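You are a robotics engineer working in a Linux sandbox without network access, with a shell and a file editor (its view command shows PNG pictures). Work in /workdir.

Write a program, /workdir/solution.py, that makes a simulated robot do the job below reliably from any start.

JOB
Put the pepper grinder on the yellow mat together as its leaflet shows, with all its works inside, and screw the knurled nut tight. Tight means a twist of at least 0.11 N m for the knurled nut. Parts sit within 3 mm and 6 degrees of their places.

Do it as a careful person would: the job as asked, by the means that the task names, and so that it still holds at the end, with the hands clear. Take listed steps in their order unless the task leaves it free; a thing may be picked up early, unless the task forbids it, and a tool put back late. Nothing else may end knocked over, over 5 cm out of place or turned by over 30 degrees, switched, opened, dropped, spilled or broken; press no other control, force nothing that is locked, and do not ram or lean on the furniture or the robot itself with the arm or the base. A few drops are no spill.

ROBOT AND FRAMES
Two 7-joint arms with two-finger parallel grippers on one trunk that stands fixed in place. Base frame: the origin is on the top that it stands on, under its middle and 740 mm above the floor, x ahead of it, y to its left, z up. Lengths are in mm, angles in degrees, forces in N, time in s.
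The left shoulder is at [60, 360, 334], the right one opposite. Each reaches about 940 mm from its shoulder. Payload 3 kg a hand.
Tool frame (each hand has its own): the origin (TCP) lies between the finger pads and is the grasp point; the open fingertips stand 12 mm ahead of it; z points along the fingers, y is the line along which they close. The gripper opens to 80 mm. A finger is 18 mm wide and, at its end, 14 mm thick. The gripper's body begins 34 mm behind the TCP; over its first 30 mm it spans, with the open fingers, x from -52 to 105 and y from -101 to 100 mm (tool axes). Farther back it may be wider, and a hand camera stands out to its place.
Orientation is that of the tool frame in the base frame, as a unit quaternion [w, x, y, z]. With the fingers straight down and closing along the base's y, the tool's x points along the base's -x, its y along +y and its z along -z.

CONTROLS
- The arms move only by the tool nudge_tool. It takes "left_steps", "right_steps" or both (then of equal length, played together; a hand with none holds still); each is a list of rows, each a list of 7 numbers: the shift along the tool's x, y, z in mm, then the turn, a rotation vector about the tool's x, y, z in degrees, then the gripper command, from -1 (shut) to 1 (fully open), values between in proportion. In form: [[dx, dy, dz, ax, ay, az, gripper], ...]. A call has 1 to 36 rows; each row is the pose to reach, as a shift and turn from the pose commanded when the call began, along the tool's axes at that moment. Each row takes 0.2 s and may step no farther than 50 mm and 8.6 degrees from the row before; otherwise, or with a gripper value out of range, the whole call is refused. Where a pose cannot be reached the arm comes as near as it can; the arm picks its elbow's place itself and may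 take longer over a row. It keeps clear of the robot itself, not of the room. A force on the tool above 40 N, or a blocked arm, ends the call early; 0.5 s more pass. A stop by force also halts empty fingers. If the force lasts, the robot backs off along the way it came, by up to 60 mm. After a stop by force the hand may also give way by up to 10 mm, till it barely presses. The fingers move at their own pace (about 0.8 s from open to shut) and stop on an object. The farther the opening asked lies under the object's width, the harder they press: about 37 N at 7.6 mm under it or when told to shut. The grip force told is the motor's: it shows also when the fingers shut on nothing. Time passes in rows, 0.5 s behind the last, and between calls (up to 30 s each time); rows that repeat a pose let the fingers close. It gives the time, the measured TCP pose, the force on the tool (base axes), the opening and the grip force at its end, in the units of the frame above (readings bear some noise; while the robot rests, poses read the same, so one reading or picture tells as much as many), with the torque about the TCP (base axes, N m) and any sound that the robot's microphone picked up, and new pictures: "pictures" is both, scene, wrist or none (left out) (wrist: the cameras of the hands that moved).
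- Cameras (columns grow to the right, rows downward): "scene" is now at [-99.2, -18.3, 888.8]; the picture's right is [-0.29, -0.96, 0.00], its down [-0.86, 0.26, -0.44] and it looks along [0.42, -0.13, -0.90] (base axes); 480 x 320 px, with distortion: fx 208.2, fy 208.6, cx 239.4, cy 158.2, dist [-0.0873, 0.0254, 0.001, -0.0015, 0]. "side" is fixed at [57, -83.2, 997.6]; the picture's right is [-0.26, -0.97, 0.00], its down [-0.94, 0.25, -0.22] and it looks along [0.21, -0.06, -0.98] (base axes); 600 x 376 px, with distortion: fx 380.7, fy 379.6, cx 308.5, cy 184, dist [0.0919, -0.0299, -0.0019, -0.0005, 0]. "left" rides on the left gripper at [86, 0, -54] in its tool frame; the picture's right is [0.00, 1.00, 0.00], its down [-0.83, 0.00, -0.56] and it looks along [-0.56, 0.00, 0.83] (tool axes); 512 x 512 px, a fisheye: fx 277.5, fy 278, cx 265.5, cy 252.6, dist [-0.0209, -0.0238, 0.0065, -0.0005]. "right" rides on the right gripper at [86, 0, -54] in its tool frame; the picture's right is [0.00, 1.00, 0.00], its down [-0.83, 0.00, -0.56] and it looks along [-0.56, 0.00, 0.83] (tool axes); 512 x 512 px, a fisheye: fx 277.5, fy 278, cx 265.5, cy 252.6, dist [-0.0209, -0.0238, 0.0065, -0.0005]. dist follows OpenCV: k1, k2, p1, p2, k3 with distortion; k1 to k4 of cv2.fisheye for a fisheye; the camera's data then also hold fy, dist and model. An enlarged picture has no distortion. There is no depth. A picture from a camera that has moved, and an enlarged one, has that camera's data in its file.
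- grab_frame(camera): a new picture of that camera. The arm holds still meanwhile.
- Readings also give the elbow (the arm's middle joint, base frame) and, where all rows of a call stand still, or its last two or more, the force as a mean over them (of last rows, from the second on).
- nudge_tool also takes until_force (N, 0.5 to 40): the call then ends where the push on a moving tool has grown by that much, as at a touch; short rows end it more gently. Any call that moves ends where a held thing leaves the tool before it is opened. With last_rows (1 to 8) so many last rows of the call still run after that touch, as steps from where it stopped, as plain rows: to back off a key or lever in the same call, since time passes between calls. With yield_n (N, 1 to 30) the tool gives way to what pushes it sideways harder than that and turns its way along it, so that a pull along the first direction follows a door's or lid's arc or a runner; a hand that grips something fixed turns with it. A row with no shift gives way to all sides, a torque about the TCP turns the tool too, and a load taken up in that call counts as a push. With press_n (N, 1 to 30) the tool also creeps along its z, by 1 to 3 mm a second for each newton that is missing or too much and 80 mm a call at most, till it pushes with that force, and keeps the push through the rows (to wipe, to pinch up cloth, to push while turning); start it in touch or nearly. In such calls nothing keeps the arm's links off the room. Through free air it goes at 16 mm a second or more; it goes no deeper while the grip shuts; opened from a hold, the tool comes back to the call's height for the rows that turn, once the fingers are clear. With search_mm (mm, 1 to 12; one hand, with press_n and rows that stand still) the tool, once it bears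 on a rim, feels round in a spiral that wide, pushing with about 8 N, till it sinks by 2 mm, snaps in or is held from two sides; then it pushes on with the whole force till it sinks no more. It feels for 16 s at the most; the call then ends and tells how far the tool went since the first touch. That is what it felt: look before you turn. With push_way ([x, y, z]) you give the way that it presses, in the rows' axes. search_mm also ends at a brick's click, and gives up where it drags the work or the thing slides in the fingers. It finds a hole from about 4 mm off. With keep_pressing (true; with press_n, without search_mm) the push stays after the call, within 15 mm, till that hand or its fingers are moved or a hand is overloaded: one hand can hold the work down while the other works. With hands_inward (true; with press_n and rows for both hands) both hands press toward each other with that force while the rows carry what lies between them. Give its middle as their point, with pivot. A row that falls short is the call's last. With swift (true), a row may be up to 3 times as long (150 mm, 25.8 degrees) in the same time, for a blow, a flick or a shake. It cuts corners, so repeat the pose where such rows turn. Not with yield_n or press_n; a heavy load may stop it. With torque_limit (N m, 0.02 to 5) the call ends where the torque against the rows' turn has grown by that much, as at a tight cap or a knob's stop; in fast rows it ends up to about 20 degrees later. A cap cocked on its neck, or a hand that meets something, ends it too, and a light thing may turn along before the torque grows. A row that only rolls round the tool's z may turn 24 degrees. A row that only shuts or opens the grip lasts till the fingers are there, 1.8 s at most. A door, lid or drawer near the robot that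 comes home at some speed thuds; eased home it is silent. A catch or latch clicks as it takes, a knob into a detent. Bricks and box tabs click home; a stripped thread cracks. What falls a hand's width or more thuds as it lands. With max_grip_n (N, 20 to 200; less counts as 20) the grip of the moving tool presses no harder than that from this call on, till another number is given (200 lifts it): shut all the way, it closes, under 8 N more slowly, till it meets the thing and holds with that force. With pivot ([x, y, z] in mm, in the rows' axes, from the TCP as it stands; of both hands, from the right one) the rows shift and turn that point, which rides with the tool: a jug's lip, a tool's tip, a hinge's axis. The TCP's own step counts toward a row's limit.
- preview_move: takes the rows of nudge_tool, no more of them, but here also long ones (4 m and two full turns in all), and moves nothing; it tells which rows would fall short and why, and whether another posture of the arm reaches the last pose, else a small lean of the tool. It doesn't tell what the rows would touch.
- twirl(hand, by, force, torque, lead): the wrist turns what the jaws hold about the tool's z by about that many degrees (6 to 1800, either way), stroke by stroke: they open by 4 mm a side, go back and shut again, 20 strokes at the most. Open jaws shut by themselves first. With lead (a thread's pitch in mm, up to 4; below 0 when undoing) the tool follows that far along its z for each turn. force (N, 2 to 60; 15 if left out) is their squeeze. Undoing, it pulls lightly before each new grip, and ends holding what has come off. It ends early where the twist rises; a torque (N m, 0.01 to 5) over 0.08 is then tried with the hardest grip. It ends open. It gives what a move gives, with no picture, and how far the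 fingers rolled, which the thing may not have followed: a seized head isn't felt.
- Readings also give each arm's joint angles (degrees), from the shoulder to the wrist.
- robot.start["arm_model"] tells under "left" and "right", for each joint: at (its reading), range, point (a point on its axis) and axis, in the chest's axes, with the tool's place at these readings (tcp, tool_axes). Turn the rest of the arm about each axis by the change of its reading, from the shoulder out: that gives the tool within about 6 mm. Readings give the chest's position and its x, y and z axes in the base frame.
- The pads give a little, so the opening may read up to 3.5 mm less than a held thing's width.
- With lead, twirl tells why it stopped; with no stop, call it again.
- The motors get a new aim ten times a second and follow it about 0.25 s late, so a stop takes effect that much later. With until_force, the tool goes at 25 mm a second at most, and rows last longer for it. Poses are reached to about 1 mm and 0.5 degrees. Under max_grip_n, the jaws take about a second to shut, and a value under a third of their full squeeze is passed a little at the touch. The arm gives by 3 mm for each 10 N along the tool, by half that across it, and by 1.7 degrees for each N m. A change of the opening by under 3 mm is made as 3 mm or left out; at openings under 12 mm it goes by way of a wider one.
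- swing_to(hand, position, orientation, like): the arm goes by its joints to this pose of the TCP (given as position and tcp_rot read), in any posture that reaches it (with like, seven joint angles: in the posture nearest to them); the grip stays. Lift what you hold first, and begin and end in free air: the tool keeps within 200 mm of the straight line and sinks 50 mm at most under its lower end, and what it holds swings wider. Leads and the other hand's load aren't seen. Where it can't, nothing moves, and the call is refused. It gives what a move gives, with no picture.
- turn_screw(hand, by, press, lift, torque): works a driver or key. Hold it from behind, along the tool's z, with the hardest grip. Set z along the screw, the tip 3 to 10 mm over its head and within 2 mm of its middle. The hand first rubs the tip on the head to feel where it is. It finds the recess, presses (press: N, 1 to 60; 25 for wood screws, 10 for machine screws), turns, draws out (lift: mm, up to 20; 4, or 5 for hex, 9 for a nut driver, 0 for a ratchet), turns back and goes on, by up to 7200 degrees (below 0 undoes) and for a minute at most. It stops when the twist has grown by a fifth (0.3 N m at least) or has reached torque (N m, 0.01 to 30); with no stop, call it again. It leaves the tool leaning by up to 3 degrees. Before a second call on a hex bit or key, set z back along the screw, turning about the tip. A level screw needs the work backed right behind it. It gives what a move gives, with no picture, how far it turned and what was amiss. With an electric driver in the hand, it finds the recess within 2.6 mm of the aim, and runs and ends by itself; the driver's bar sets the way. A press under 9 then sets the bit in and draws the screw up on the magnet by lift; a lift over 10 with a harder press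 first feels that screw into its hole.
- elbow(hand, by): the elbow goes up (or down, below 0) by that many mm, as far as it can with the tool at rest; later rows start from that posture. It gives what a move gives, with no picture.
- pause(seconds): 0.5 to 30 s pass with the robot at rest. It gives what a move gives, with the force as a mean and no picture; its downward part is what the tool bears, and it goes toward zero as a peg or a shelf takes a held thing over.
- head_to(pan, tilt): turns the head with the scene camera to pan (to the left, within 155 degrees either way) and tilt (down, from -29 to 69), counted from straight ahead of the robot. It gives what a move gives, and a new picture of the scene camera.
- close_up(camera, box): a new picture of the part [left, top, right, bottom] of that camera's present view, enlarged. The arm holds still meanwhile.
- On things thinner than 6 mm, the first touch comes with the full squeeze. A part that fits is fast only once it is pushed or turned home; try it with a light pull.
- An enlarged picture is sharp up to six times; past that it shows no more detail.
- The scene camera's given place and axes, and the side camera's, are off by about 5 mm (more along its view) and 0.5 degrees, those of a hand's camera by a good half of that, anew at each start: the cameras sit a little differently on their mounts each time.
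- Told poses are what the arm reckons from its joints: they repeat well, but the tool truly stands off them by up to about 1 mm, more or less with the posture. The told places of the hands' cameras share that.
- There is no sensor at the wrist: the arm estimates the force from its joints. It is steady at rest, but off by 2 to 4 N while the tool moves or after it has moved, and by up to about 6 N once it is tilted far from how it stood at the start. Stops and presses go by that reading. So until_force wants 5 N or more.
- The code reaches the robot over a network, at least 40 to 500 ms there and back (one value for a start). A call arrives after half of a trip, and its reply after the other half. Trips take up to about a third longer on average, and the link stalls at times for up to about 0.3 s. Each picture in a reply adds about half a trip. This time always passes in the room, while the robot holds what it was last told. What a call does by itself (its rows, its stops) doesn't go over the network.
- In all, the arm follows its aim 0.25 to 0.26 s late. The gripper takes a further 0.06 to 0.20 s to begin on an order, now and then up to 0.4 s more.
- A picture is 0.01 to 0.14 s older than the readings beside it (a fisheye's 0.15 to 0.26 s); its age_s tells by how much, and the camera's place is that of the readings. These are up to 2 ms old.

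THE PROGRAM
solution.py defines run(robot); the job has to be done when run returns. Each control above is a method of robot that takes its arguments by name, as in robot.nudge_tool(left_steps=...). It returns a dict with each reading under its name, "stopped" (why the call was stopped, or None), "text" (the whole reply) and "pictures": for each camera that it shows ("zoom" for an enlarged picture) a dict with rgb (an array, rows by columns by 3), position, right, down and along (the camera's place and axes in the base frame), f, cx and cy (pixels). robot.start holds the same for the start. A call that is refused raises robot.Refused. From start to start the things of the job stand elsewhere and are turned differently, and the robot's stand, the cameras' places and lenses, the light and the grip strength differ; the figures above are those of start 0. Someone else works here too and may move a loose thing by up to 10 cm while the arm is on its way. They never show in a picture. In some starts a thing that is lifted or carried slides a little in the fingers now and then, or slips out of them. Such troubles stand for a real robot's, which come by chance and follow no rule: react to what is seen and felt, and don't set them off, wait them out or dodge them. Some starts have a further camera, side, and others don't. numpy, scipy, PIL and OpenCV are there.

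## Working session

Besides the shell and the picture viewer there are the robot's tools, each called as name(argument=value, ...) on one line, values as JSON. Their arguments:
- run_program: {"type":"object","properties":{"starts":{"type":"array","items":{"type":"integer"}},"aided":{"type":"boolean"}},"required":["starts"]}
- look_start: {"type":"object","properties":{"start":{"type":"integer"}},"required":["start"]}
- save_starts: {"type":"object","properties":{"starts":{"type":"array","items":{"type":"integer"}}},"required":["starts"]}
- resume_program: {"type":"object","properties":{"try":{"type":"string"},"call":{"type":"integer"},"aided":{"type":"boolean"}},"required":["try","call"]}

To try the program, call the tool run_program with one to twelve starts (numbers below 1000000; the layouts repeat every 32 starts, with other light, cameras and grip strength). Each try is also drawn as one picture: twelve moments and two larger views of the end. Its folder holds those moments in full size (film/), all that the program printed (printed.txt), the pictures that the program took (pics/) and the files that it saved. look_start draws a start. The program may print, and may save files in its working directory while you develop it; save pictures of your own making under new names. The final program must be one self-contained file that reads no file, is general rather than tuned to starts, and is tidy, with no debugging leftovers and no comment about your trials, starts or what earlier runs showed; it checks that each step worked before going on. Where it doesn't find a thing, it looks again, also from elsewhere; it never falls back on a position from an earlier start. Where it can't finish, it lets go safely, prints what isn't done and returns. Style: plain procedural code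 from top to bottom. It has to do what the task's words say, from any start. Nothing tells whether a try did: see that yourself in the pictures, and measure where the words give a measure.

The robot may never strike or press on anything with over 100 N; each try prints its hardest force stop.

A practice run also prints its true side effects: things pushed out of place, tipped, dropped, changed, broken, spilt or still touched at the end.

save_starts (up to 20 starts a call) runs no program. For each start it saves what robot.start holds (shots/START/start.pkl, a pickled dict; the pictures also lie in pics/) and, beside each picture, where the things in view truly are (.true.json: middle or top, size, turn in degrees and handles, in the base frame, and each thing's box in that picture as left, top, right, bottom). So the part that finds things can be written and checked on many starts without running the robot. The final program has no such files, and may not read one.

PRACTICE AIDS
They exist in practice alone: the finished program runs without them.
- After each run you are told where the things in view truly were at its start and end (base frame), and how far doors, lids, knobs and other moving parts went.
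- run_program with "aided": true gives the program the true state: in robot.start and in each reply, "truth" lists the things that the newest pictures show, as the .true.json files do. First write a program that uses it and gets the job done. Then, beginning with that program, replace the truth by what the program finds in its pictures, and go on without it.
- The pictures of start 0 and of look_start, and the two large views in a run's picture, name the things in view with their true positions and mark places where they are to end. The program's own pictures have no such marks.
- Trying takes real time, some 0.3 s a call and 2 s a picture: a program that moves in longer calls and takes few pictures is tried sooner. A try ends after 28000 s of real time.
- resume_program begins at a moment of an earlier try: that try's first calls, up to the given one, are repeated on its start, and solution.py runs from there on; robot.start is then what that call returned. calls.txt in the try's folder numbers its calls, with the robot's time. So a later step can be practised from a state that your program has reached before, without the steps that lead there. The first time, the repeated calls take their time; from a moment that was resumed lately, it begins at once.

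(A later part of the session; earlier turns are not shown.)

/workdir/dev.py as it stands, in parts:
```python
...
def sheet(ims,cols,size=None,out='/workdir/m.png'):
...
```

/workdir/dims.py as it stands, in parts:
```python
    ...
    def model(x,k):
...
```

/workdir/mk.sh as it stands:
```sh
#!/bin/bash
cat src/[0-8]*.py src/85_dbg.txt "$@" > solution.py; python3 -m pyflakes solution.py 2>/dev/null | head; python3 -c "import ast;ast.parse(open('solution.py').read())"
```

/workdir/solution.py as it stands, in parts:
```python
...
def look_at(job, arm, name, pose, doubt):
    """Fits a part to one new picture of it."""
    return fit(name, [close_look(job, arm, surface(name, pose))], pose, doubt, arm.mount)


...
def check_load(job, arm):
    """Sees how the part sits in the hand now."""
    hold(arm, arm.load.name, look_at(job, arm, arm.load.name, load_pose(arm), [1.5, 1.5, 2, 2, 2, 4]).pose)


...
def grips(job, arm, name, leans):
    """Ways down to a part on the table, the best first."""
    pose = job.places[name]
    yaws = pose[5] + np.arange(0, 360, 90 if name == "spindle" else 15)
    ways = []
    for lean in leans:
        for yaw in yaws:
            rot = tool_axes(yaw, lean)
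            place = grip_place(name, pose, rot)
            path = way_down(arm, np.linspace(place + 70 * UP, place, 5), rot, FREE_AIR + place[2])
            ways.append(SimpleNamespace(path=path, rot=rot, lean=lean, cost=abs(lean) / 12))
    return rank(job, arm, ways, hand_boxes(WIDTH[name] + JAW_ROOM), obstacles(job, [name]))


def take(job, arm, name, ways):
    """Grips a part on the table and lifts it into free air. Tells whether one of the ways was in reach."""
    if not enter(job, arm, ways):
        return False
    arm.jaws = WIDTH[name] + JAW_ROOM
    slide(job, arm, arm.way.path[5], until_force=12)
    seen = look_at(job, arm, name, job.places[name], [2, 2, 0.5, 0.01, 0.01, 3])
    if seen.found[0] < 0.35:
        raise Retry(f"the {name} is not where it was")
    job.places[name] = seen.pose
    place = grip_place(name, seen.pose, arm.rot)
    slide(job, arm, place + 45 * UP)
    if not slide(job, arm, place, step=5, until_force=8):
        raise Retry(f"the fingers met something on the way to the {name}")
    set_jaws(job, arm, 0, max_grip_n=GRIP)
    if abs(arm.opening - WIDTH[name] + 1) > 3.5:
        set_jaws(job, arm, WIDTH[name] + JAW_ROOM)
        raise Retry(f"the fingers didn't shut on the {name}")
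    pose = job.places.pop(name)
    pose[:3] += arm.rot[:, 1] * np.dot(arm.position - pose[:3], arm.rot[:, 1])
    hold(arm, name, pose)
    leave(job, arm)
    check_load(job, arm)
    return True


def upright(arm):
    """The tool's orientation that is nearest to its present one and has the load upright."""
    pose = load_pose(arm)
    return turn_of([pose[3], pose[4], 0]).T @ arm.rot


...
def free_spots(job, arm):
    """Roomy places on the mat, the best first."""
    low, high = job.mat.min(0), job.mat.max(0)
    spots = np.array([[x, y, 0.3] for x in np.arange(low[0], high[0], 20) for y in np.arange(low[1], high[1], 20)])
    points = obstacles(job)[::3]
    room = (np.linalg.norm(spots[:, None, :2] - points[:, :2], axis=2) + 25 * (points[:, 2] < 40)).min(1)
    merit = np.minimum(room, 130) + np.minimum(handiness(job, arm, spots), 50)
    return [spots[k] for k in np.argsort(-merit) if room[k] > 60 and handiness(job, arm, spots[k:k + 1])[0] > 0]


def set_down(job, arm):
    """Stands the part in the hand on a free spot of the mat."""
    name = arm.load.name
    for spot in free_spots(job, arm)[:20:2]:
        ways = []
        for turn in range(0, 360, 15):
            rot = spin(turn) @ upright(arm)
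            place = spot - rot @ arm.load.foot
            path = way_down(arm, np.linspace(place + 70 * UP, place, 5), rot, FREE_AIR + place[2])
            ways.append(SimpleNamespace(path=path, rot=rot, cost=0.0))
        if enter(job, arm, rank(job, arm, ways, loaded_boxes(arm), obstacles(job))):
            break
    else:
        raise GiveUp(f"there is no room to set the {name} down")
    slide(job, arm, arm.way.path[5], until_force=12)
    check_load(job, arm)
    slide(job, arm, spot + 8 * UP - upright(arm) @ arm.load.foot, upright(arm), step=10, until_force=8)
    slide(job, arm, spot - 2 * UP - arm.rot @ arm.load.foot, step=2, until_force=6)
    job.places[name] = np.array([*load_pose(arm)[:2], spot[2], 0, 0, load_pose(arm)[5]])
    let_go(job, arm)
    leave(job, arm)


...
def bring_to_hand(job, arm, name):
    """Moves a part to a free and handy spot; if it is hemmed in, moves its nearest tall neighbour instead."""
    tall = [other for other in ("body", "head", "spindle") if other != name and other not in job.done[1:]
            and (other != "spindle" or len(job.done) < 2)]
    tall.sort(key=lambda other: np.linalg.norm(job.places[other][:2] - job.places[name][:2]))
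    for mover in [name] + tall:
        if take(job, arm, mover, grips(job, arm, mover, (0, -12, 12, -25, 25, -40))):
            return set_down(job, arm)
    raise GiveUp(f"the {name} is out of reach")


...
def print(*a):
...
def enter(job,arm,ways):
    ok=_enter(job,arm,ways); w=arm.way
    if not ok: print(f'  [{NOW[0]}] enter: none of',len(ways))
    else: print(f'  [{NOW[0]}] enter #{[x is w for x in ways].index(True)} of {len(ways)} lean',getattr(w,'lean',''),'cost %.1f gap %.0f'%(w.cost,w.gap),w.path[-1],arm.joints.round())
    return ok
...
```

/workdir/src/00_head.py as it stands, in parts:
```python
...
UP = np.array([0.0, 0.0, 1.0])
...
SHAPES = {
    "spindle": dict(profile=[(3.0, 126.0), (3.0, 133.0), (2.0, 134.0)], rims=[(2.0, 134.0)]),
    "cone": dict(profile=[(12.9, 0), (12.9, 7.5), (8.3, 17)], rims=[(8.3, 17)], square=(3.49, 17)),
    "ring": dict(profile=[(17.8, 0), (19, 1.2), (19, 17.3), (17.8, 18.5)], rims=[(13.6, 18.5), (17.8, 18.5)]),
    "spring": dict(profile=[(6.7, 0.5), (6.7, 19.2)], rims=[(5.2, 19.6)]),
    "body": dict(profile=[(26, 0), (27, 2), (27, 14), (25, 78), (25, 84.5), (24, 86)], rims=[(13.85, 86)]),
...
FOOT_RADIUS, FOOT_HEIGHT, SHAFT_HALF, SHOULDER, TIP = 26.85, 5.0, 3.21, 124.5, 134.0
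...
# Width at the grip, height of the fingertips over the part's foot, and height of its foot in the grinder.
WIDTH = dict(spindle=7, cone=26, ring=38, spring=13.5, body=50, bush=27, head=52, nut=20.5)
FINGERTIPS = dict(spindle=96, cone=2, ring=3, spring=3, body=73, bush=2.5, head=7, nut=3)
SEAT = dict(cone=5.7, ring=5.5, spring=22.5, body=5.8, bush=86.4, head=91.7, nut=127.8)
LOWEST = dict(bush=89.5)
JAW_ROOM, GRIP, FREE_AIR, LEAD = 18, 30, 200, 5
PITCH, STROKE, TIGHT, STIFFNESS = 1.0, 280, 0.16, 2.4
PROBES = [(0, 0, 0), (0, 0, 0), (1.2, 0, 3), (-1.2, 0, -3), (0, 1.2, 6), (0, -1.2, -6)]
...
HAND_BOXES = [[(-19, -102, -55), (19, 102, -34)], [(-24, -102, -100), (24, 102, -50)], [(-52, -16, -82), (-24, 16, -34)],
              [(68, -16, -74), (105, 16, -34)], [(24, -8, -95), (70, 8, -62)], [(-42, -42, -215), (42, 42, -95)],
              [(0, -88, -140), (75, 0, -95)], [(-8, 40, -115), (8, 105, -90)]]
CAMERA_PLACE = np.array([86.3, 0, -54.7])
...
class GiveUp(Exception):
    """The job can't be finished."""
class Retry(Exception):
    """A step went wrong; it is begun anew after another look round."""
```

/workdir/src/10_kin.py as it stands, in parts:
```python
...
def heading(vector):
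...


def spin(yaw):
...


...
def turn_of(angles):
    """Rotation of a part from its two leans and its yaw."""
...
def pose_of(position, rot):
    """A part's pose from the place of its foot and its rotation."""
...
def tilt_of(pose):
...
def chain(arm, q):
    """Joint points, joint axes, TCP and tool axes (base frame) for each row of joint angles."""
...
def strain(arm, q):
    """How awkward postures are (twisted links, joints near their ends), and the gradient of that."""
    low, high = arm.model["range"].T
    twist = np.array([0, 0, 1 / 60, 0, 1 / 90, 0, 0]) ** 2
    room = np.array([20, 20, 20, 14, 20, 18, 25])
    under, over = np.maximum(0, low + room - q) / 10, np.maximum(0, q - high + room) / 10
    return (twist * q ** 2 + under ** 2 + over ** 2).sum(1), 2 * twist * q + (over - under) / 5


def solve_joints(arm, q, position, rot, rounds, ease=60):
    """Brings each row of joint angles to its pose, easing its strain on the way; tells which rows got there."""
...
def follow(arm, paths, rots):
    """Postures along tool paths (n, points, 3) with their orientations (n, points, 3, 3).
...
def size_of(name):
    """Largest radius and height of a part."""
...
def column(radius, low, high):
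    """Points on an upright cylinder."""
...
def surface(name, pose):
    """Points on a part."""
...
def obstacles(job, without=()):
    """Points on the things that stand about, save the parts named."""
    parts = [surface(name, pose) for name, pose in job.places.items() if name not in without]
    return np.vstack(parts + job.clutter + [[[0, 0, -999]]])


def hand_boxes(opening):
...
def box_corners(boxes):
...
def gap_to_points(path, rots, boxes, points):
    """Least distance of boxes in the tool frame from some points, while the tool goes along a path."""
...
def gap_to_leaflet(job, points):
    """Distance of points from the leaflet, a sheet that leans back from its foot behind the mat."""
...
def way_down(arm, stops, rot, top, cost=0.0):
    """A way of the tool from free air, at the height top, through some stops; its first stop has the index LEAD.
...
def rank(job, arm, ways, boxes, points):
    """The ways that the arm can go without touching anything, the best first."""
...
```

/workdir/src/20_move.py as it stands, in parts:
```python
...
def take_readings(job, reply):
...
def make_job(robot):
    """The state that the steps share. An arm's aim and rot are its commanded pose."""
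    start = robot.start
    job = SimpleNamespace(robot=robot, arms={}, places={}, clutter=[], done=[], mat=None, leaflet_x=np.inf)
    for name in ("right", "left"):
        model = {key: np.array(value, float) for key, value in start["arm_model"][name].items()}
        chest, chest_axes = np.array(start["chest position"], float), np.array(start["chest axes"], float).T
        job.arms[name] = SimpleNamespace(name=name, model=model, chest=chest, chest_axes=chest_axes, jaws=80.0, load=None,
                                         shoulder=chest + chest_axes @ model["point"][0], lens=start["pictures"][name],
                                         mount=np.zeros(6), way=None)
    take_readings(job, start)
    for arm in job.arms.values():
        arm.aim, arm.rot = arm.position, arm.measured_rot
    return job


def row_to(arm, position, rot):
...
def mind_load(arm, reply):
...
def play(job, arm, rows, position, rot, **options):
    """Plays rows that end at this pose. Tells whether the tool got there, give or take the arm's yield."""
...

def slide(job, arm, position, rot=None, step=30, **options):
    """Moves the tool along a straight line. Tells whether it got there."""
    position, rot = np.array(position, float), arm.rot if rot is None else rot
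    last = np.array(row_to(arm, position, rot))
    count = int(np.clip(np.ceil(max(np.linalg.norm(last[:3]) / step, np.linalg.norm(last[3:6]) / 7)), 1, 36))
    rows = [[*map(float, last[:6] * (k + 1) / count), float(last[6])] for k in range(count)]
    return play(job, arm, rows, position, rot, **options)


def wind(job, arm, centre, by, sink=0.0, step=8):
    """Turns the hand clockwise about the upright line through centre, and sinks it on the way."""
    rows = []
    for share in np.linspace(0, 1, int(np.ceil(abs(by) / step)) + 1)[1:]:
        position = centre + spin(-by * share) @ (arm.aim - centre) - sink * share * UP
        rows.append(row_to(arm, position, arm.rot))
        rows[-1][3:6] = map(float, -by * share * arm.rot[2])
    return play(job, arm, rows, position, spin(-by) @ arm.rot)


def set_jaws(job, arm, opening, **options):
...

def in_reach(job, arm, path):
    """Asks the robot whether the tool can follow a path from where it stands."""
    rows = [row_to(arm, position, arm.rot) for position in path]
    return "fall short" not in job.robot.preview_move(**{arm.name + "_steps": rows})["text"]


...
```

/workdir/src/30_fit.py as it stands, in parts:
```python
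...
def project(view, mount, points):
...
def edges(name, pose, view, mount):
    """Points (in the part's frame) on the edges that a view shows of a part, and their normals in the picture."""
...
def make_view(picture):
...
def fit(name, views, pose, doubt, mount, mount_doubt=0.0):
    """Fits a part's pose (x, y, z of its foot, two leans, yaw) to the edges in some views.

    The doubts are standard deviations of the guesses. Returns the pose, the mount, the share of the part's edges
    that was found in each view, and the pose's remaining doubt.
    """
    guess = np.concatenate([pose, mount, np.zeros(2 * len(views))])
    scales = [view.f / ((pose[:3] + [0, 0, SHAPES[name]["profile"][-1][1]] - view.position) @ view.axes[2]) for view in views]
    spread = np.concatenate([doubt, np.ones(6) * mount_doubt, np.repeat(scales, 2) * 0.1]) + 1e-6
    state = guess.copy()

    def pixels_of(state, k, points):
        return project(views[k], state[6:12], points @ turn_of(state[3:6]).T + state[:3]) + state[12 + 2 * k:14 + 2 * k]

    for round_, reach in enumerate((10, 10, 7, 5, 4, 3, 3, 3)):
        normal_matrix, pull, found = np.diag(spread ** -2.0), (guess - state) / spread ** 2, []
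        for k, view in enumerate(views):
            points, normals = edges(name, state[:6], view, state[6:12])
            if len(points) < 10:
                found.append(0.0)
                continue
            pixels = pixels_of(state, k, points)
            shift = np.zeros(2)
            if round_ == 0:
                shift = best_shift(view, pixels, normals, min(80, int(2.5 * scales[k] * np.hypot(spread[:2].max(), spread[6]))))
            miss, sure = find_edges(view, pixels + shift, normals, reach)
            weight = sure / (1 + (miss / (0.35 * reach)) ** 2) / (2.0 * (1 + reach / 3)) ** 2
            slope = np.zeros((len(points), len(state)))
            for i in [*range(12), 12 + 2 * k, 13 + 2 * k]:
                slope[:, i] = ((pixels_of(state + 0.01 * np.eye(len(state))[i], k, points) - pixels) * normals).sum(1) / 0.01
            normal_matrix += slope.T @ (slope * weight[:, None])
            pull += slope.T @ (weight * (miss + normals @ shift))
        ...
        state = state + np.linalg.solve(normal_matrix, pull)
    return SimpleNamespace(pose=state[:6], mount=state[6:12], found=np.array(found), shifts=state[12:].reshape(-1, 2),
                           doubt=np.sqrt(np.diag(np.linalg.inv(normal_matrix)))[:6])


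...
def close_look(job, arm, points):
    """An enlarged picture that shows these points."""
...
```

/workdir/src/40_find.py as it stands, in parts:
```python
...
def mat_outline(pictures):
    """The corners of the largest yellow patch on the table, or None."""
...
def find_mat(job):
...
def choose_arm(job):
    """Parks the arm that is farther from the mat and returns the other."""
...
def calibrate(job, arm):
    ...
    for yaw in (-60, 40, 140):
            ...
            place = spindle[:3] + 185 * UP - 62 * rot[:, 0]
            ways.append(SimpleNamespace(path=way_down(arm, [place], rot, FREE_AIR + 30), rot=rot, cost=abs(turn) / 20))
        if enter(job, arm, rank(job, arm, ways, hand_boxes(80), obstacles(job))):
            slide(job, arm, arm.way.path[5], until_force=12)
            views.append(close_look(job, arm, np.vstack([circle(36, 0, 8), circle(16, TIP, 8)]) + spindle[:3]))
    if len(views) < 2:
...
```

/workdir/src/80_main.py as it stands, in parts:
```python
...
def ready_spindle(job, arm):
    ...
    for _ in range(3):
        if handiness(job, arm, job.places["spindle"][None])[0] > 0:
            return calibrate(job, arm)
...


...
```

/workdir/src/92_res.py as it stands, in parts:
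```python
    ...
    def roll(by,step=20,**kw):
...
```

```bash
cd /workdir && python3 - <<'E'
p='src/20_move.py'; s=open(p).read()
i=s.index('def slide('); j=s.index('def wind(')
s=s[:i]+'''def travel(job, arm, path, rots, step=30, **options):
    """Moves the tool through some poses along straight lines. Tells whether it got there."""
    rows = [np.array(row_to(arm, arm.aim, arm.rot))]
    for position, rot in zip(path, rots):
        row = np.array(row_to(arm, position, rot))
        count = max(np.linalg.norm((row - rows[-1])[:3]) / step, np.linalg.norm((row - rows[-1])[3:6]) / 7)
        rows += list(np.linspace(rows[-1], row, 1 + int(np.clip(np.ceil(count), 1, 36 // len(path))))[1:])
    return play(job, arm, np.array(rows[1:]).tolist(), np.array(path[-1], float), rots[-1], **options)


def slide(job, arm, position, rot=None, **options):
    return travel(job, arm, [np.array(position, float)], [arm.rot if rot is None else rot], **options)


'''+s[j:]
i=s.index('def in_reach(')
s=s[:i]+'''def in_reach(job, arm, way):
    """Asks the robot whether the tool can follow a way from where it stands."""
    rows = [row_to(arm, position, rot) for position, rot in zip(way.path[1:], way.rots[1:])]
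    return "fall short" not in job.robot.preview_move(**{arm.name + "_steps": rows})["text"]


def halfway(arm, posture):
    """A pose and posture well up in the air, about midway between the arm's posture and another."""
    middle = (arm.joints + posture)[None] / 2
    _, _, tcp, tool = chain(arm, middle)
    away = tcp[0] - arm.shoulder
    raised = arm.shoulder + [*away[:2] * max(1, 400 / np.hypot(*away[:2])), max(away[2], 0)]
    middle = solve_joints(arm, middle, raised, tool, 20, 0)[0]
    _, _, tcp, tool = chain(arm, middle)
    return tcp[0], tool[0], middle[0]


def swing(job, arm, position, rot, posture, detours=2):
    """Goes by the joints to a pose in free air, in stages if need be. Tells whether it got there."""
    orientation = np.roll(Rot.from_matrix(rot).as_quat(), 1)
    try:
        reply = job.robot.swing_to(hand=arm.name, position=[*map(float, position)], orientation=[*map(float, orientation)],
                                   like=[*map(float, posture)])
    except job.robot.Refused:
        between = halfway(arm, posture)
        return (detours > 0 and between[0][2] > 280 and gap_to_leaflet(job, between[0]) > 30
                and swing(job, arm, *between, detours - 1) and swing(job, arm, position, rot, posture, detours - 1))
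    take_readings(job, reply)
    arrived = np.linalg.norm(arm.position - position) < 5 and Rot.from_matrix(rot.T @ arm.measured_rot).magnitude() < 0.04
    arm.aim, arm.rot = (np.array(position, float), rot) if arrived else (arm.position, arm.measured_rot)
    mind_load(arm, reply)
    return arrived


def enter(job, arm, ways):
    """Goes to the first stop of the best way that the robot itself finds in reach. Tells whether there was one."""
    for way in ways[:8]:
        leave(job, arm)
        if swing(job, arm, way.path[0], way.rots[0], way.posture) and in_reach(job, arm, way):
            arm.way = way
            if travel(job, arm, way.path[1:LEAD + 1], way.rots[1:LEAD + 1], until_force=12):
                return True
            if np.linalg.norm(arm.force) > 9:
                raise Retry("the hand met something on its way down")
    leave(job, arm)
    return False


def leave(job, arm):
    """Goes straight up to the first stop of the way that the arm is on, and from there back into free air."""
    way = arm.way
    if way is not None:
        if arm.aim[2] < way.path[LEAD, 2] - 1:
            slide(job, arm, [*arm.aim[:2], way.path[LEAD, 2]], step=15)
        here = np.abs(way.path[:LEAD + 1, 2] - arm.aim[2])[::-1].argmin()
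        back = slice(max(LEAD - here - 1, 0), None, -1)
        travel(job, arm, way.path[back], way.rots[back] @ way.rots[LEAD - here].T @ arm.rot)
        arm.way = None


def go_to(job, arm, poses):
    """Goes to the easiest of these poses in free air. Tells whether one was in reach."""
    leave(job, arm)
    index, tracks, strains = follow(arm, np.array([[place] for place, _ in poses], float), np.array([[rot] for _, rot in poses]))
    return any(swing(job, arm, *poses[index[k]], tracks[k, 0]) for k in np.argsort(strains)[:6])


'''
open(p,'w').write(s)

p='src/10_kin.py'; s=open(p).read()
s=s.replace("twist = np.array([0, 0, 1 / 60, 0, 1 / 90, 0, 0]) ** 2","twist = np.array([0, 0, 1 / 60, 0, 1 / 70, 0, 0]) ** 2")
open(p,'w').write(s)

p='src/40_find.py'; s=open(p).read()
s=s.replace('''            ways.append(SimpleNamespace(path=way_down(arm, [place], rot, FREE_AIR + 30), rot=rot, cost=abs(turn) / 20))
''','''            ways.append(way_down(arm, [place], rot, FREE_AIR + 30, abs(turn) / 20))
''').replace('''            slide(job, arm, arm.way.path[5], until_force=12)
''','')
open(p,'w').write(s)
E
cat > src/50_hand.py <<'E'
# ---------------------------------------------------------------- taking and setting down

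def look_at(job, arm, name, pose, doubt):
    """Fits a part to one new picture of it."""
    return fit(name, [close_look(job, arm, surface(name, pose))], pose, doubt, arm.mount)


def load_pose(arm, rot=None):
    rot = arm.rot if rot is None else rot
    return pose_of(arm.position + rot @ arm.load.foot, rot @ arm.load.rot)


def load_points(arm):
    return surface(arm.load.name, pose_of(arm.load.foot, arm.load.rot))


def loaded_boxes(arm):
    return np.vstack([hand_boxes(WIDTH[arm.load.name] + JAW_ROOM), [[load_points(arm).min(0), load_points(arm).max(0)]]])


def note_load(arm, pose):
    arm.load.foot, arm.load.rot = (pose[:3] - arm.position) @ arm.rot, arm.rot.T @ turn_of(pose[3:])


def check_load(job, arm):
    """Sees how the part sits in the hand now."""
    note_load(arm, look_at(job, arm, arm.load.name, load_pose(arm), [1.5, 1.5, 2, 2, 2, 4]).pose)


def upright(arm):
    """The tool's orientation that is nearest to its present one and has the load upright."""
    pose = load_pose(arm)
    return turn_of([pose[3], pose[4], 0]).T @ arm.rot


def hand_depth(rot, boxes):
    """How far boxes in the tool frame reach down below the TCP."""
    return -(box_corners(boxes) @ rot[2]).min()


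def grip_place(name, pose, rot):
    """Where the TCP goes to grip a part, standing or toppled."""
    if tilt_of(pose) < STANDING:
        return pose[:3] + (FINGERTIPS[name] + 12 / -rot[2, 2]) * UP
    along = FINGERTIPS[name] + 6
    place = pose[:3] + turn_of(pose[3:])[:, 2] * (along if tilt_of(pose) < UPSIDE_DOWN else min(along, size_of(name)[1] - along))
    return place + max(0, hand_depth(rot, hand_boxes(0)[:4]) + 2 - place[2]) * UP


def grip_angles(name, pose, leans):
    """Yaw, lean and cost of the grips on a part. A toppled part is gripped so as to leave room for turning it up."""
    if tilt_of(pose) < STANDING:
        return [(pose[5] + yaw, lean, abs(lean) / 12) for lean in leans for yaw in range(0, 360, 90 if name == "spindle" else 15)]
    toward_foot = [(180, lean, (45 - lean) / 8) for lean in (45, 34, 24, 20, 10, -10)]
    toward_foot += [(0, lean, (70 + lean) / 8) for lean in (-65, -55, -45, -41, -25, 0)]
    yaws = [heading(turn_of(pose[3:])[:, 2])] if tilt_of(pose) < UPSIDE_DOWN else range(0, 360, 30)
    return [(yaw + half_turn, lean, cost) for yaw in yaws for half_turn, lean, cost in toward_foot]


def grips(job, arm, name, leans=ANY_LEAN, without=()):
    """Ways down to a part on the table, the best first."""
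    ways = []
    for yaw, lean, cost in grip_angles(name, job.places[name], leans):
        rot = tool_axes(yaw, lean)
        place = grip_place(name, job.places[name], rot)
        ways.append(way_down(arm, np.linspace(place + HOVER * UP, place, 4), rot, FREE_AIR + place[2], cost))
    return rank(job, arm, ways, hand_boxes(WIDTH[name] + JAW_ROOM), obstacles(job, [name, *without]))


def take(job, arm, name, ways):
    """Grips a part on the table and lifts it into free air. Tells whether one of the ways was in reach."""
    arm.jaws = WIDTH[name] + JAW_ROOM
    if not enter(job, arm, ways):
        return False
    seen = look_at(job, arm, name, job.places[name], [3, 3, 0.5, 0.01, 0.01, 3])
    if seen.found[0] < 0.35:
        raise Retry(f"the {name} is not where it was")
    job.places[name] = seen.pose
    place = grip_place(name, seen.pose, arm.rot)
    slide(job, arm, place + 0.8 * HOVER * UP)
    if not slide(job, arm, place, step=5, until_force=8):
        raise Retry(f"the fingers met something on the way to the {name}")
    set_jaws(job, arm, 0, max_grip_n=GRIP)
    if abs(arm.opening - WIDTH[name] + 1) > 4:
        set_jaws(job, arm, WIDTH[name] + JAW_ROOM)
        raise Retry(f"the fingers didn't shut on the {name}")
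    pose = job.places.pop(name)
    pose[:3] += arm.rot[:, 1] * np.dot(arm.position - place, arm.rot[:, 1])
    arm.load = SimpleNamespace(name=name, width=arm.opening, tilt=tilt_of(pose))
    note_load(arm, pose)
    leave(job, arm)
    check_load(job, arm)
    return True


def handiness(job, arm, name, spots):
    """How good places on the table are for a part: over 0 well on the mat, in easy reach and clear of the leaflet."""
    inside = np.array([cv2.pointPolygonTest(job.mat, tuple(map(float, spot[:2])), True) for spot in spots])
    reach = np.linalg.norm(spots[:, :2] - arm.shoulder[:2], axis=1)
    return np.min([inside - 28, reach - (345 if name == "spindle" else 300), 660 - reach, job.leaflet_x - 40 - spots[:, 0]], axis=0)


def free_spots(job, arm, name):
    """Roomy places on the mat, the best first."""
    low, high = job.mat.min(0), job.mat.max(0)
    spots = np.array([[x, y, MAT] for x in np.arange(low[0], high[0], 15) for y in np.arange(low[1], high[1], 15)])
    points, handy = obstacles(job, [name])[::3], handiness(job, arm, name, spots)
    room = (np.linalg.norm(spots[:, None, :2] - points[:, :2], axis=2) + 25 * (points[:, 2] < 40)).min(1)
    chosen = []
    for k in np.argsort(-np.minimum(room, 130) - np.minimum(handy, 45) * 1.5):
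        if room[k] > 40 + size_of(name)[0] and handy[k] > 8 and all(np.linalg.norm(spots[k] - spot) > 35 for spot in chosen):
            chosen.append(spots[k])
    return chosen


def putting_turns(arm):
    """Orientations of the tool in which to let the load go, each with a cost. A toppled part is turned a step upward."""
    if arm.load.tilt < STANDING:
        return [(upright(arm), 0.0)]
    turns, goal = [], 0 if arm.load.tilt < UPSIDE_DOWN else 90
    for rot in (tool_axes(0, lean) for lean in range(-69, 50, 4)):
        tilt = tilt_of(load_pose(arm, rot))
        if abs(tilt - goal) < 24:
            turns.append((rot, abs(tilt - goal) / 8))
        elif abs(tilt - arm.load.tilt) < 2.5:
            turns.append((rot, 12.0))
    return turns


def resting_place(arm, spot, rot):
    """The TCP's place for having the load down on a spot, and how much higher the hand has to stay for its own sake."""
    points = load_points(arm) @ rot.T
    place = spot - [*points.mean(0)[:2], points[:, 2].min()]
    return place, max(0, hand_depth(rot, hand_boxes(0)) + 1.5 - place[2])


def ways_to_spot(job, arm, spot):
    ways = []
    for unturned, cost in putting_turns(arm):
        for rot in (spin(turn) @ unturned for turn in range(0, 360, 15)):
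            place, drop = resting_place(arm, spot, rot)
            stops = np.linspace(place + (drop + HOVER) * UP, place + drop * UP, 4)
            ways.append(way_down(arm, stops, rot, FREE_AIR + stops[-1, 2], cost + drop / 3))
    return rank(job, arm, ways, loaded_boxes(arm), obstacles(job))


def set_down(job, arm):
    """Puts the part in the hand on a free spot of the mat."""
    name = arm.load.name
    for spot in free_spots(job, arm, name)[:10]:
        if not enter(job, arm, ways_to_spot(job, arm, spot)):
            continue
        check_load(job, arm)
        rot = upright(arm) if arm.load.tilt < STANDING else arm.rot
        place, drop = resting_place(arm, spot, rot)
        if slide(job, arm, place + (drop + 8) * UP, rot, step=10, until_force=8):
            lowest = max(place[2] - 2, hand_depth(rot, hand_boxes(0)) + 1)
            slide(job, arm, [*place[:2], lowest], step=2, until_force=6)
        if arm.position[2] < place[2] + drop + 4:
            job.places[name] = settled(name, load_pose(arm))
            let_go(job, arm)
            return leave(job, arm)
    raise GiveUp(f"there is no room to set the {name} down")


def let_go(job, arm):
    name, arm.load = arm.load.name, None
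    set_jaws(job, arm, WIDTH[name] + JAW_ROOM)


def bring_to_hand(job, arm, name):
    """Moves a part to a free and handy spot; if it is hemmed in, moves a neighbour that is in the way instead."""
    if take(job, arm, name, grips(job, arm, name)):
        return set_down(job, arm)
    loose = [other for other in job.places if other != name and (other not in job.done or len(job.done) < 2)]
    loose.sort(key=lambda other: np.linalg.norm(job.places[other][:2] - job.places[name][:2]) - size_of(other)[1])
    usable = len(grips(job, arm, name))
    for without in [[other] for other in loose[:4]] + [loose]:
        if len(grips(job, arm, name, without=without)) > usable and take(job, arm, without[0], grips(job, arm, without[0])):
            return set_down(job, arm)
    raise GiveUp(f"the {name} is out of reach")


E
cat > src/55_thread.py <<'E'
# ---------------------------------------------------------------- putting the parts on the spindle

def spindle_tip(job):
    pose = job.places["spindle"]
    return pose[:3] + turn_of(pose[3:])[:, 2] * TIP


def seated_pose(job, name):
    spindle = job.places["spindle"]
    return np.array([*spindle[:2], spindle[2] + SEAT[name], 0, 0, spindle[5]])


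def move_grinder(job, pose):
    """Notes a new place of the spindle, and of all that is on it."""
    job.places["spindle"] = pose
    job.places.update({name: seated_pose(job, name) for name in job.done[1:]})


def look_at_spindle(job, arm, stops):
    """Measures the spindle's tip anew, from these places of the hand."""
    spindle, views = job.places["spindle"] * [1, 1, 0, 0, 0, 1] + [0, 0, MAT, 0, 0, 0], []
    for stop in stops:
        slide(job, arm, stop, until_force=12)
        views.append(close_look(job, arm, column(9, 112, 136) + spindle[:3]))
    seen = fit("spindle", views, spindle, [1.5, 1.5, 0.7, 0.1, 0.1, 2], arm.mount)
    if seen.found.min() < 0.3:
        raise Retry("the spindle is not where it was")
    move_grinder(job, seen.pose)


def over_grinder(job, arm, lowest):
    """Brings the empty hand upright over the grinder, on a way that leads down to this height."""
    spindle, ways = job.places["spindle"], []
    for yaw in spindle[5] + np.arange(0, 360, 90):
        rot = tool_axes(yaw)
        stops = [spindle[:3] + 165 * UP + 20 * rot[:, 0], spindle[:3] + 165 * UP, spindle[:3] + lowest * UP]
        ways.append(way_down(arm, stops, rot, FREE_AIR + 15))
    arm.jaws = 80
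    if not enter(job, arm, rank(job, arm, ways, hand_boxes(80), obstacles(job, list(SHAPES)))):
        raise GiveUp("the grinder is out of reach")


def is_seated(job, arm, name, slack=3.0):
    """Looks whether a part sits in its place on the spindle."""
    over_grinder(job, arm, 160)
    look_at_spindle(job, arm, arm.way.path[LEAD:LEAD + 1])
    pose = seated_pose(job, name)
    seen = look_at(job, arm, name, pose, [0.5, 0.5, 3, 1.5, 1.5, 3])
    return seen.found[0] > 0.3 and abs(seen.pose[2] - pose[2]) < slack


def press_bush(job, arm):
    """Presses the guide bush home with the fingertips on either side of the shaft; twisting it centres the body."""
    home = SEAT["bush"] + size_of("bush")[1] + 12
    over_grinder(job, arm, home)
    look_at_spindle(job, arm, arm.way.path[LEAD:LEAD + 2])
    home = job.places["spindle"][:3] + home * UP
    set_jaws(job, arm, 14)
    slide(job, arm, home + 12 * UP, step=4, until_force=10)
    slide(job, arm, home + 2 * UP, step=1.5)
    for force in (7, 10, 20, 26, 32):
        slide(job, arm, [*home[:2], arm.position[2] - force / STIFFNESS - 1], step=1.5)
        print('DBG press', force, arm.position[2] - home[2], arm.force)
        if force >= 20 and arm.position[2] < home[2] + 0.9:
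            return slide(job, arm, home + 8 * UP, step=3)
        for by in (35, -70, 35):
            wind(job, arm, arm.aim, by)
    raise GiveUp("the guide bush doesn't go home")


def ways_on(job, arm):
    """Ways that carry the load past two places for a look at the spindle, over it, and down as far as the hand can go."""
    name, spindle, tip, level = arm.load.name, job.places["spindle"], spindle_tip(job), upright(arm)
    keyed = "square" in SHAPES[name]
    turns = spindle[5] - load_pose(arm, level)[5] + np.arange(0, 360, 90) if keyed else np.arange(0, 360, 20)
    lowest = spindle[:3] + max(SEAT[name], LOWEST.get(name, 0)) * UP
    shaft = column(3, 100, TIP) + spindle[:3]
    while gap_to_points(lowest - level @ arm.load.foot, level, np.array(HAND_BOXES, float), shaft) < 2.5:
        lowest = lowest + UP
    ways = []
    for rot in (spin(turn) @ level for turn in turns):
        over, camera = tip + 15 * UP - rot @ arm.load.foot, rot @ CAMERA_PLACE * [1, 1, 0]
        aside = over - camera * max(1 - 20 / np.linalg.norm(camera), (size_of(name)[0] + 18) / np.linalg.norm(camera))
        stops = [aside - 18 * rot[:, 1], aside + 18 * rot[:, 1], *np.linspace(over, lowest - rot @ arm.load.foot, 4)]
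        ways.append(way_down(arm, stops, rot, FREE_AIR + over[2] - TIP - 15))
        ways[-1].depth = tip[2] - lowest[2]
    ways = rank(job, arm, ways, loaded_boxes(arm), obstacles(job, job.done))
    return [way for way in ways if name != "nut" or room_to_wind(arm, way.posture) > 200]


def line_up(job, arm):
    """Brings the load over the spindle's tip, both newly measured. Returns the TCP's place for the load on the tip."""
    look_at_spindle(job, arm, arm.way.path[LEAD:LEAD + 2])
    check_load(job, arm)
    rot = upright(arm)
    if "square" in SHAPES[arm.load.name]:
        rot = spin((job.places["spindle"][5] - load_pose(arm)[5] + 45) % 90 - 45) @ rot
    slide(job, arm, spindle_tip(job) + 12 * UP - rot @ arm.load.foot, rot, until_force=8)
    return spindle_tip(job) - rot @ arm.load.foot


def thread(job, arm):
    """Threads the load on the spindle, lowers it as far as the hand can go, and lets it slide home."""
    for dx, dy, twist in PROBES:
        aim = line_up(job, arm) + [dx, dy, 0]
        slide(job, arm, aim + 4 * UP, spin(twist) @ arm.rot, until_force=8)
        slide(job, arm, aim - arm.way.depth * UP, step=2.5, until_force=7)
        print('DBG insert', (dx, dy, twist), 'depth', aim[2] - arm.position[2], 'of', arm.way.depth, arm.force)
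        if aim[2] - arm.position[2] > arm.way.depth - 2.5:
            return let_go(job, arm)
        slide(job, arm, [*arm.aim[:2], aim[2] + 15], step=5)
    raise GiveUp(f"the {arm.load.name} doesn't go on")


def carry_to_spindle(job, arm, name):
    """Takes a standing part in a grip that will do at the spindle, and goes to the first stop of a way there."""
    for _ in range(4):
        if arm.load is None and not take(job, arm, name, grips(job, arm, name, (0,) if name == "nut" else (0, -12, -25, -40))):
            bring_to_hand(job, arm, name)
        elif enter(job, arm, ways_on(job, arm)):
            return
        else:
            set_down(job, arm)
    raise GiveUp(f"the {name} can't be brought to the spindle")


E
cat > src/60_nut.py <<'E'
# ---------------------------------------------------------------- screwing the nut down

def room_to_wind(arm, joints):
    """How far the wrist can still roll clockwise in a posture."""
    low, high = arm.model["range"][6]
    return (high - joints[6] if arm.model["axis"][6] @ arm.model["tool_axes"][2] > 0 else joints[6] - low) - 14


def start_nut(job, arm):
    """Sets the nut in the hand on the spindle's tip and gives it its first turn."""
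    aim = line_up(job, arm)
    slide(job, arm, aim + 3 * UP, until_force=8)
    slide(job, arm, aim - 6 * UP, step=1.5, until_force=6)
    print('DBG nut depth', aim[2] - arm.position[2], arm.force)
    slide(job, arm, arm.aim - 1.5 * UP, step=1)
    by = min(room_to_wind(arm, arm.joints), STROKE)
    wind(job, arm, arm.aim + arm.rot @ arm.load.foot, by, by / 360 * PITCH)
    slide(job, arm, [*arm.aim[:2], arm.position[2]])
    job.places["nut"] = load_pose(arm)
    let_go(job, arm)


def nut_grip(job):
    """Where the TCP goes to grip the nut on the spindle, with the fingertips well clear of the head."""
    nut = job.places["nut"]
    return np.array([*nut[:2], max(nut[2], MAT + SEAT["nut"]) + 17])


def look_at_nut(job, arm):
    """Rolls the open hand back for a new stroke and sees how far above its seat the nut is."""
    slide(job, arm, nut_grip(job), tool_axes(heading(-arm.rot[:, 0])))
    if room_to_wind(arm, arm.joints) < STROKE - 5:
        wind(job, arm, arm.aim, room_to_wind(arm, arm.joints) - STROKE)
    seen = look_at(job, arm, "nut", job.places["nut"] * [1, 1, 1, 0, 0, 0], [1.2, 1.2, 1, 0.1, 0.1, 1])
    if seen.found[0] < 0.3:
        raise Retry("the nut is not on the spindle")
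    job.places["spindle"][:2] = seen.pose[:2]
    move_grinder(job, job.places["spindle"])
    job.places["nut"] = seen.pose
    return seen.pose[2] - MAT - SEAT["nut"]


def twists_felt(job, arm):
    """Winds a stroke in short steps, for as long as the fingertips stay off the head; returns the twist at each."""
    twists = []
    for _ in range(STROKE // 20):
        wind(job, arm, arm.aim, 20, step=5)
        if arm.position[2] < MAT + SEAT["nut"] + 13.5:
            break
        lag = Rot.from_matrix(arm.measured_rot @ arm.rot.T).as_rotvec(degrees=True)[2]
        twists.append((2 * arm.torque[2] + lag / 1.7) / 3)
    print('DBG twist', np.mean(twists[1:] or [0]), np.array(twists), arm.force, arm.position[2])
    return twists[1:]


def grip_nut(job, arm, sink):
    """Grips the nut and bears down on it, so that the mat keeps the grinder from turning along."""
    slide(job, arm, nut_grip(job))
    set_jaws(job, arm, 0, max_grip_n=200)
    if abs(arm.opening - WIDTH["nut"]) > 3.5:
        set_jaws(job, arm, WIDTH["nut"] + JAW_ROOM)
        raise Retry("the fingers didn't shut on the nut")
    slide(job, arm, arm.aim - sink * UP, step=2)


def release_nut(job, arm):
    slide(job, arm, [*arm.aim[:2], arm.position[2] + 0.5], step=3)
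    set_jaws(job, arm, WIDTH["nut"] + JAW_ROOM)


def screw_nut(job, arm):
    """Runs the nut down stroke by stroke, then tightens it against the grinder's grip on the mat."""
    for stroke in range(12):
        if look_at_nut(job, arm) < 0.6 and stroke > 6:
            break
        grip_nut(job, arm, 2.5)
        wind(job, arm, arm.aim, STROKE, STROKE / 360 * PITCH)
        release_nut(job, arm)
    idle, twists, sink = np.mean(twists_felt(job, arm)), [], 10.0
    for _ in range(8):
        look_at_nut(job, arm)
        grip_nut(job, arm, sink)
        felt = twists_felt(job, arm)
        release_nut(job, arm)
        twists += felt
        if len(twists) >= 20 and np.mean(twists[-20:]) - idle > TIGHT and look_at_nut(job, arm) < 2:
            return
        sink += -1.0 if len(felt) < 8 else 0.5
    raise GiveUp("the knurled nut doesn't get tight")


E
python3 - <<'E'
p='/workdir/src/00_head.py'; s=open(p).read()
s=s.replace("JAW_ROOM, GRIP, FREE_AIR, LEAD = 18, 30, 200, 5","MAT, JAW_ROOM, GRIP, FREE_AIR, HOVER, LEAD = 0.3, 18, 30, 200, 52, 5\nSTANDING, UPSIDE_DOWN, ANY_LEAN = 20, 150, (0, -12, 12, -25, 25, -40)")
s=s.replace("280, 0.16, 2.4","280, 0.14, 2.4").replace("body=50,","body=51,")
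open(p,'w').write(s)
p='/workdir/src/80_main.py'; s=open(p).read()
s=s.replace('handiness(job, arm, job.places["spindle"][None])','handiness(job, arm, "spindle", job.places["spindle"][None])')
open(p,'w').write(s)
E
cat > t8.py <<'E'
from dev import *
ims=[]
for run,n in (('026_start0','nut'),('026_start7','spring'),('026_start10','body'),('024_start2','ring'),('026_start6','nut'),('026_start6','spring'),('026_start6','ring'),('026_start6','cone'),('026_start6','bush'),('026_start6','head'),('026_start6','body'),('026_start6','spindle')):
    S=pickle.load(open(f'runs/{run}/survey.pkl','rb'))
    for v in (S[-2:] if run!='026_start6' else S[:2]):
        c=np.array(v['truth'][n]['centre'],float); best=None
        for t in v['tiles']:
            w=make_view(t); p=project(w,v['mount'],c); m=min(p.min(),(512-p).min())
            if best is None or m>best[0]: best=(m,w,p)
        m,w,p=best; h=100 if n in('body','spindle') else 50
        im=cv2.getRectSubPix(w.rgb.astype('u1'),(2*h,2*h),tuple(p)); ims.append(cv2.resize(im,(260,260),interpolation=cv2.INTER_CUBIC))
sheet(ims,6)
E
python3 t8.py
```

```text
(no output)
```

View /workdir/m.png

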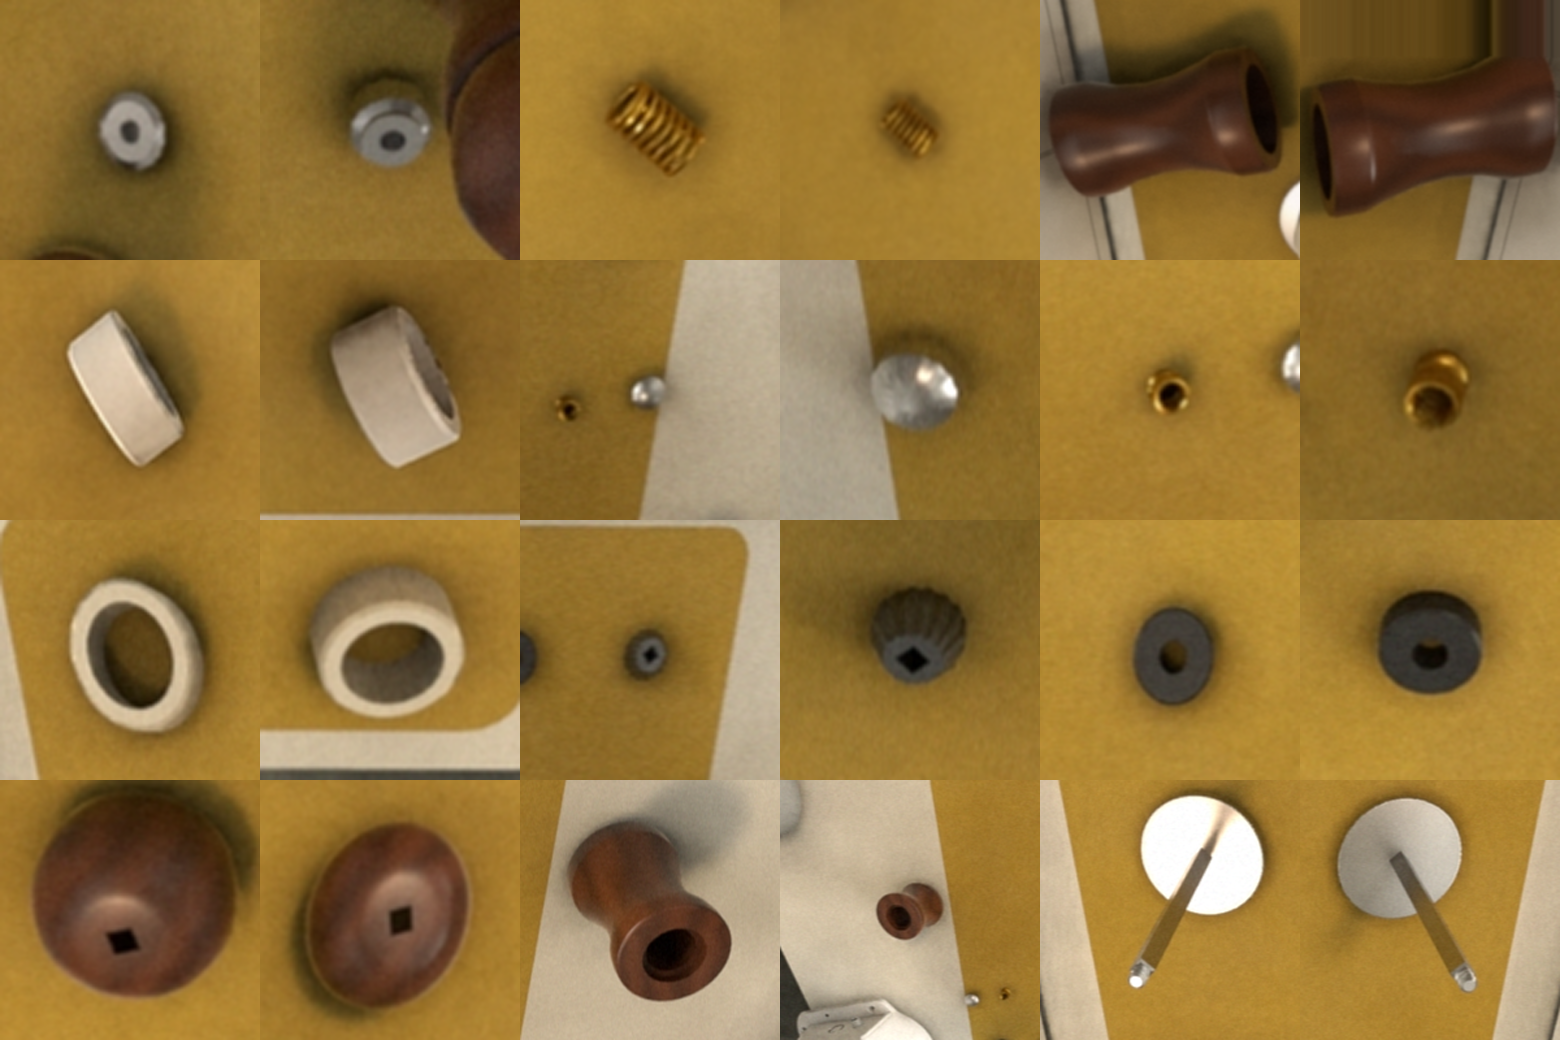

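```bash
cd /workdir && python3 - <<'E'
p='src/10_kin.py'; s=open(p).read()
s=s.replace("    return np.vstack(parts + job.clutter + [[[0, 0, -999]]])","    return np.vstack(parts + [[[0, 0, -999]]])")
open(p,'w').write(s)
p='src/20_move.py'; s=open(p).read()
s=s.replace("clutter=[], ","")
open(p,'w').write(s)
p='src/30_fit.py'; s=open(p).read()
s=s.replace('''    guess = np.concatenate([pose, mount, np.zeros(2 * len(views))])
''','''    guess, rot = np.concatenate([pose[:3], np.zeros(3), mount, np.zeros(2 * len(views))]), turn_of(pose[3:])
''').replace('''points @ turn_of(state[3:6]).T + state[:3]) + state[12''','''points @ (turn_of(state[3:6]) @ rot).T + state[:3]) + state[12''')
s=s.replace('''            points, normals = edges(name, state[:6], view, state[6:12])''','''            points, normals = edges(name, pose_of(state[:3], turn_of(state[3:6]) @ rot), view, state[6:12])''')
s=s.replace('''    return SimpleNamespace(pose=state[:6], mount=state[6:12], found=np.array(found), shifts=state[12:].reshape(-1, 2),
                           doubt=np.sqrt(np.diag(np.linalg.inv(normal_matrix)))[:6])''','''    return SimpleNamespace(pose=pose_of(state[:3], turn_of(state[3:6]) @ rot), mount=state[6:12], found=np.array(found),
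                           shifts=state[12:].reshape(-1, 2))''')
open(p,'w').write(s)
p='src/85_dbg.txt'; s=open(p).read()
s=s.replace("lean',getattr(w,'lean',''),","lean %.0f'%np.degrees(np.arcsin(w.rots[-1][2,0])*-1),'arc' if np.abs(w.rots[0]-w.rots[-1]).max()>0.01 else '',")
open(p,'w').write(s)
E
cat > src/96_data.txt <<'E'
SURV=[]
def settled(name,pose): return np.array([*pose[:2],MAT,0,0,pose[5]])
def raw(v): return dict(rgb=v.rgb.astype('u1'),f=v.f,cx=v.centre[0],cy=v.centre[1],position=v.position,right=v.axes[0],down=v.axes[1],along=v.axes[2])
def look_round(job,arm):
    arm.jaws=80.0
    for side in (-1,1):
        mid=job.mat.mean(0)
        go_to(job,arm,[([340,mid[1]+side*65,400],tool_axes(-90*side))])
        set_jaws(job,arm,80)
        fish=job.robot.grab_frame(camera=arm.name)['pictures'][arm.name]
        if side==-1 and not SURV:
            m=mat_outline([fish])
            if m is not None: job.mat=m
            job.leaflet_x=job.mat[:,0].max()+15
        tiles=[raw(close_look(job,arm,np.array([[x+dx,mid[1]+y+dy,0] for dx in (-85,85) for dy in (-105,105)],float))) for x in (130,300,470) for y in (-210,0,210)]
        SURV.append(dict(fish=fish,tiles=tiles,truth=dict(RAW),mat=job.mat,mount=arm.mount,position=arm.position,rot=arm.rot))
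        pickle.dump(SURV,open('survey.pkl','wb'))
    from_truth(job)
def from_truth(job):
    for n,t in TRUTH.items():
        if t[2]>-20: job.places[n]=np.array([*t[:2],0.3,0,0,t[3]])
def _run(robot):
    job=make_job(robot); find_mat(job); arm=choose_arm(job); look_round(job,arm)
    rng=np.random.default_rng(int(abs(TRUTH['cone'][0]*1000+TRUTH['ring'][1])+robot.start['pictures']['scene']['rgb'].sum()))
    names=sorted(SHAPES,key=lambda n:np.linalg.norm(TRUTH[n][:2]-arm.shoulder[:2]))
    names=names[:1]+list(rng.permutation(names[1:]))
    for group in (names[:4],names[4:]):
        for name in group:
            try:
                robot.grab_frame(camera='scene'); from_truth(job)
                if TRUTH[name][4]>5: continue
                ways=grips(job,arm,name)
                if name!=names[0]: ways=grips(job,arm,name,(-40,)) or ways
                if not take(job,arm,name,ways): print('OUT no take',name,TRUTH[name]); continue
                want=rng.choice([95,135,150,170]) if name!='spindle' else 70
                spot=(free_spots(job,arm,name) or [np.array([380,job.mat[:,1].mean(),0])])[0]; ways=[]
                for rot in Rot.random(900,rng).as_matrix():
                    t=tilt_of(load_pose(arm,rot))
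                    if abs(t-want)<30 and rot[2,2]<0.6 and abs(rot[2,1])<0.4:
                        z=max(hand_depth(rot,loaded_boxes(arm))+12,207*rot[2,2]+90)
                        ways.append(way_down(arm,[spot*[1,1,0]+z*UP],rot,z+170,abs(t-want)/5+z/30))
                if enter(job,arm,rank(job,arm,ways,loaded_boxes(arm),obstacles(job))):
                    print('drop',name,'tilt %.0f z %.0f'%(tilt_of(load_pose(arm)),arm.position[2])); arm.load=None; set_jaws(job,arm,80); leave(job,arm)
                else: set_down(job,arm)
            except (Retry,GiveUp) as e:
                print('OUT',e); leave(job,arm)
                if arm.load is not None: arm.load=None; set_jaws(job,arm,80)
        look_round(job,arm)
    print('OUT',' '.join(f'{n} {t[2]:.0f}/{t[4]:.0f}' for n,t in TRUTH.items()))
E
./mk.sh src/96_data.txt
```

```text
(no output)
```

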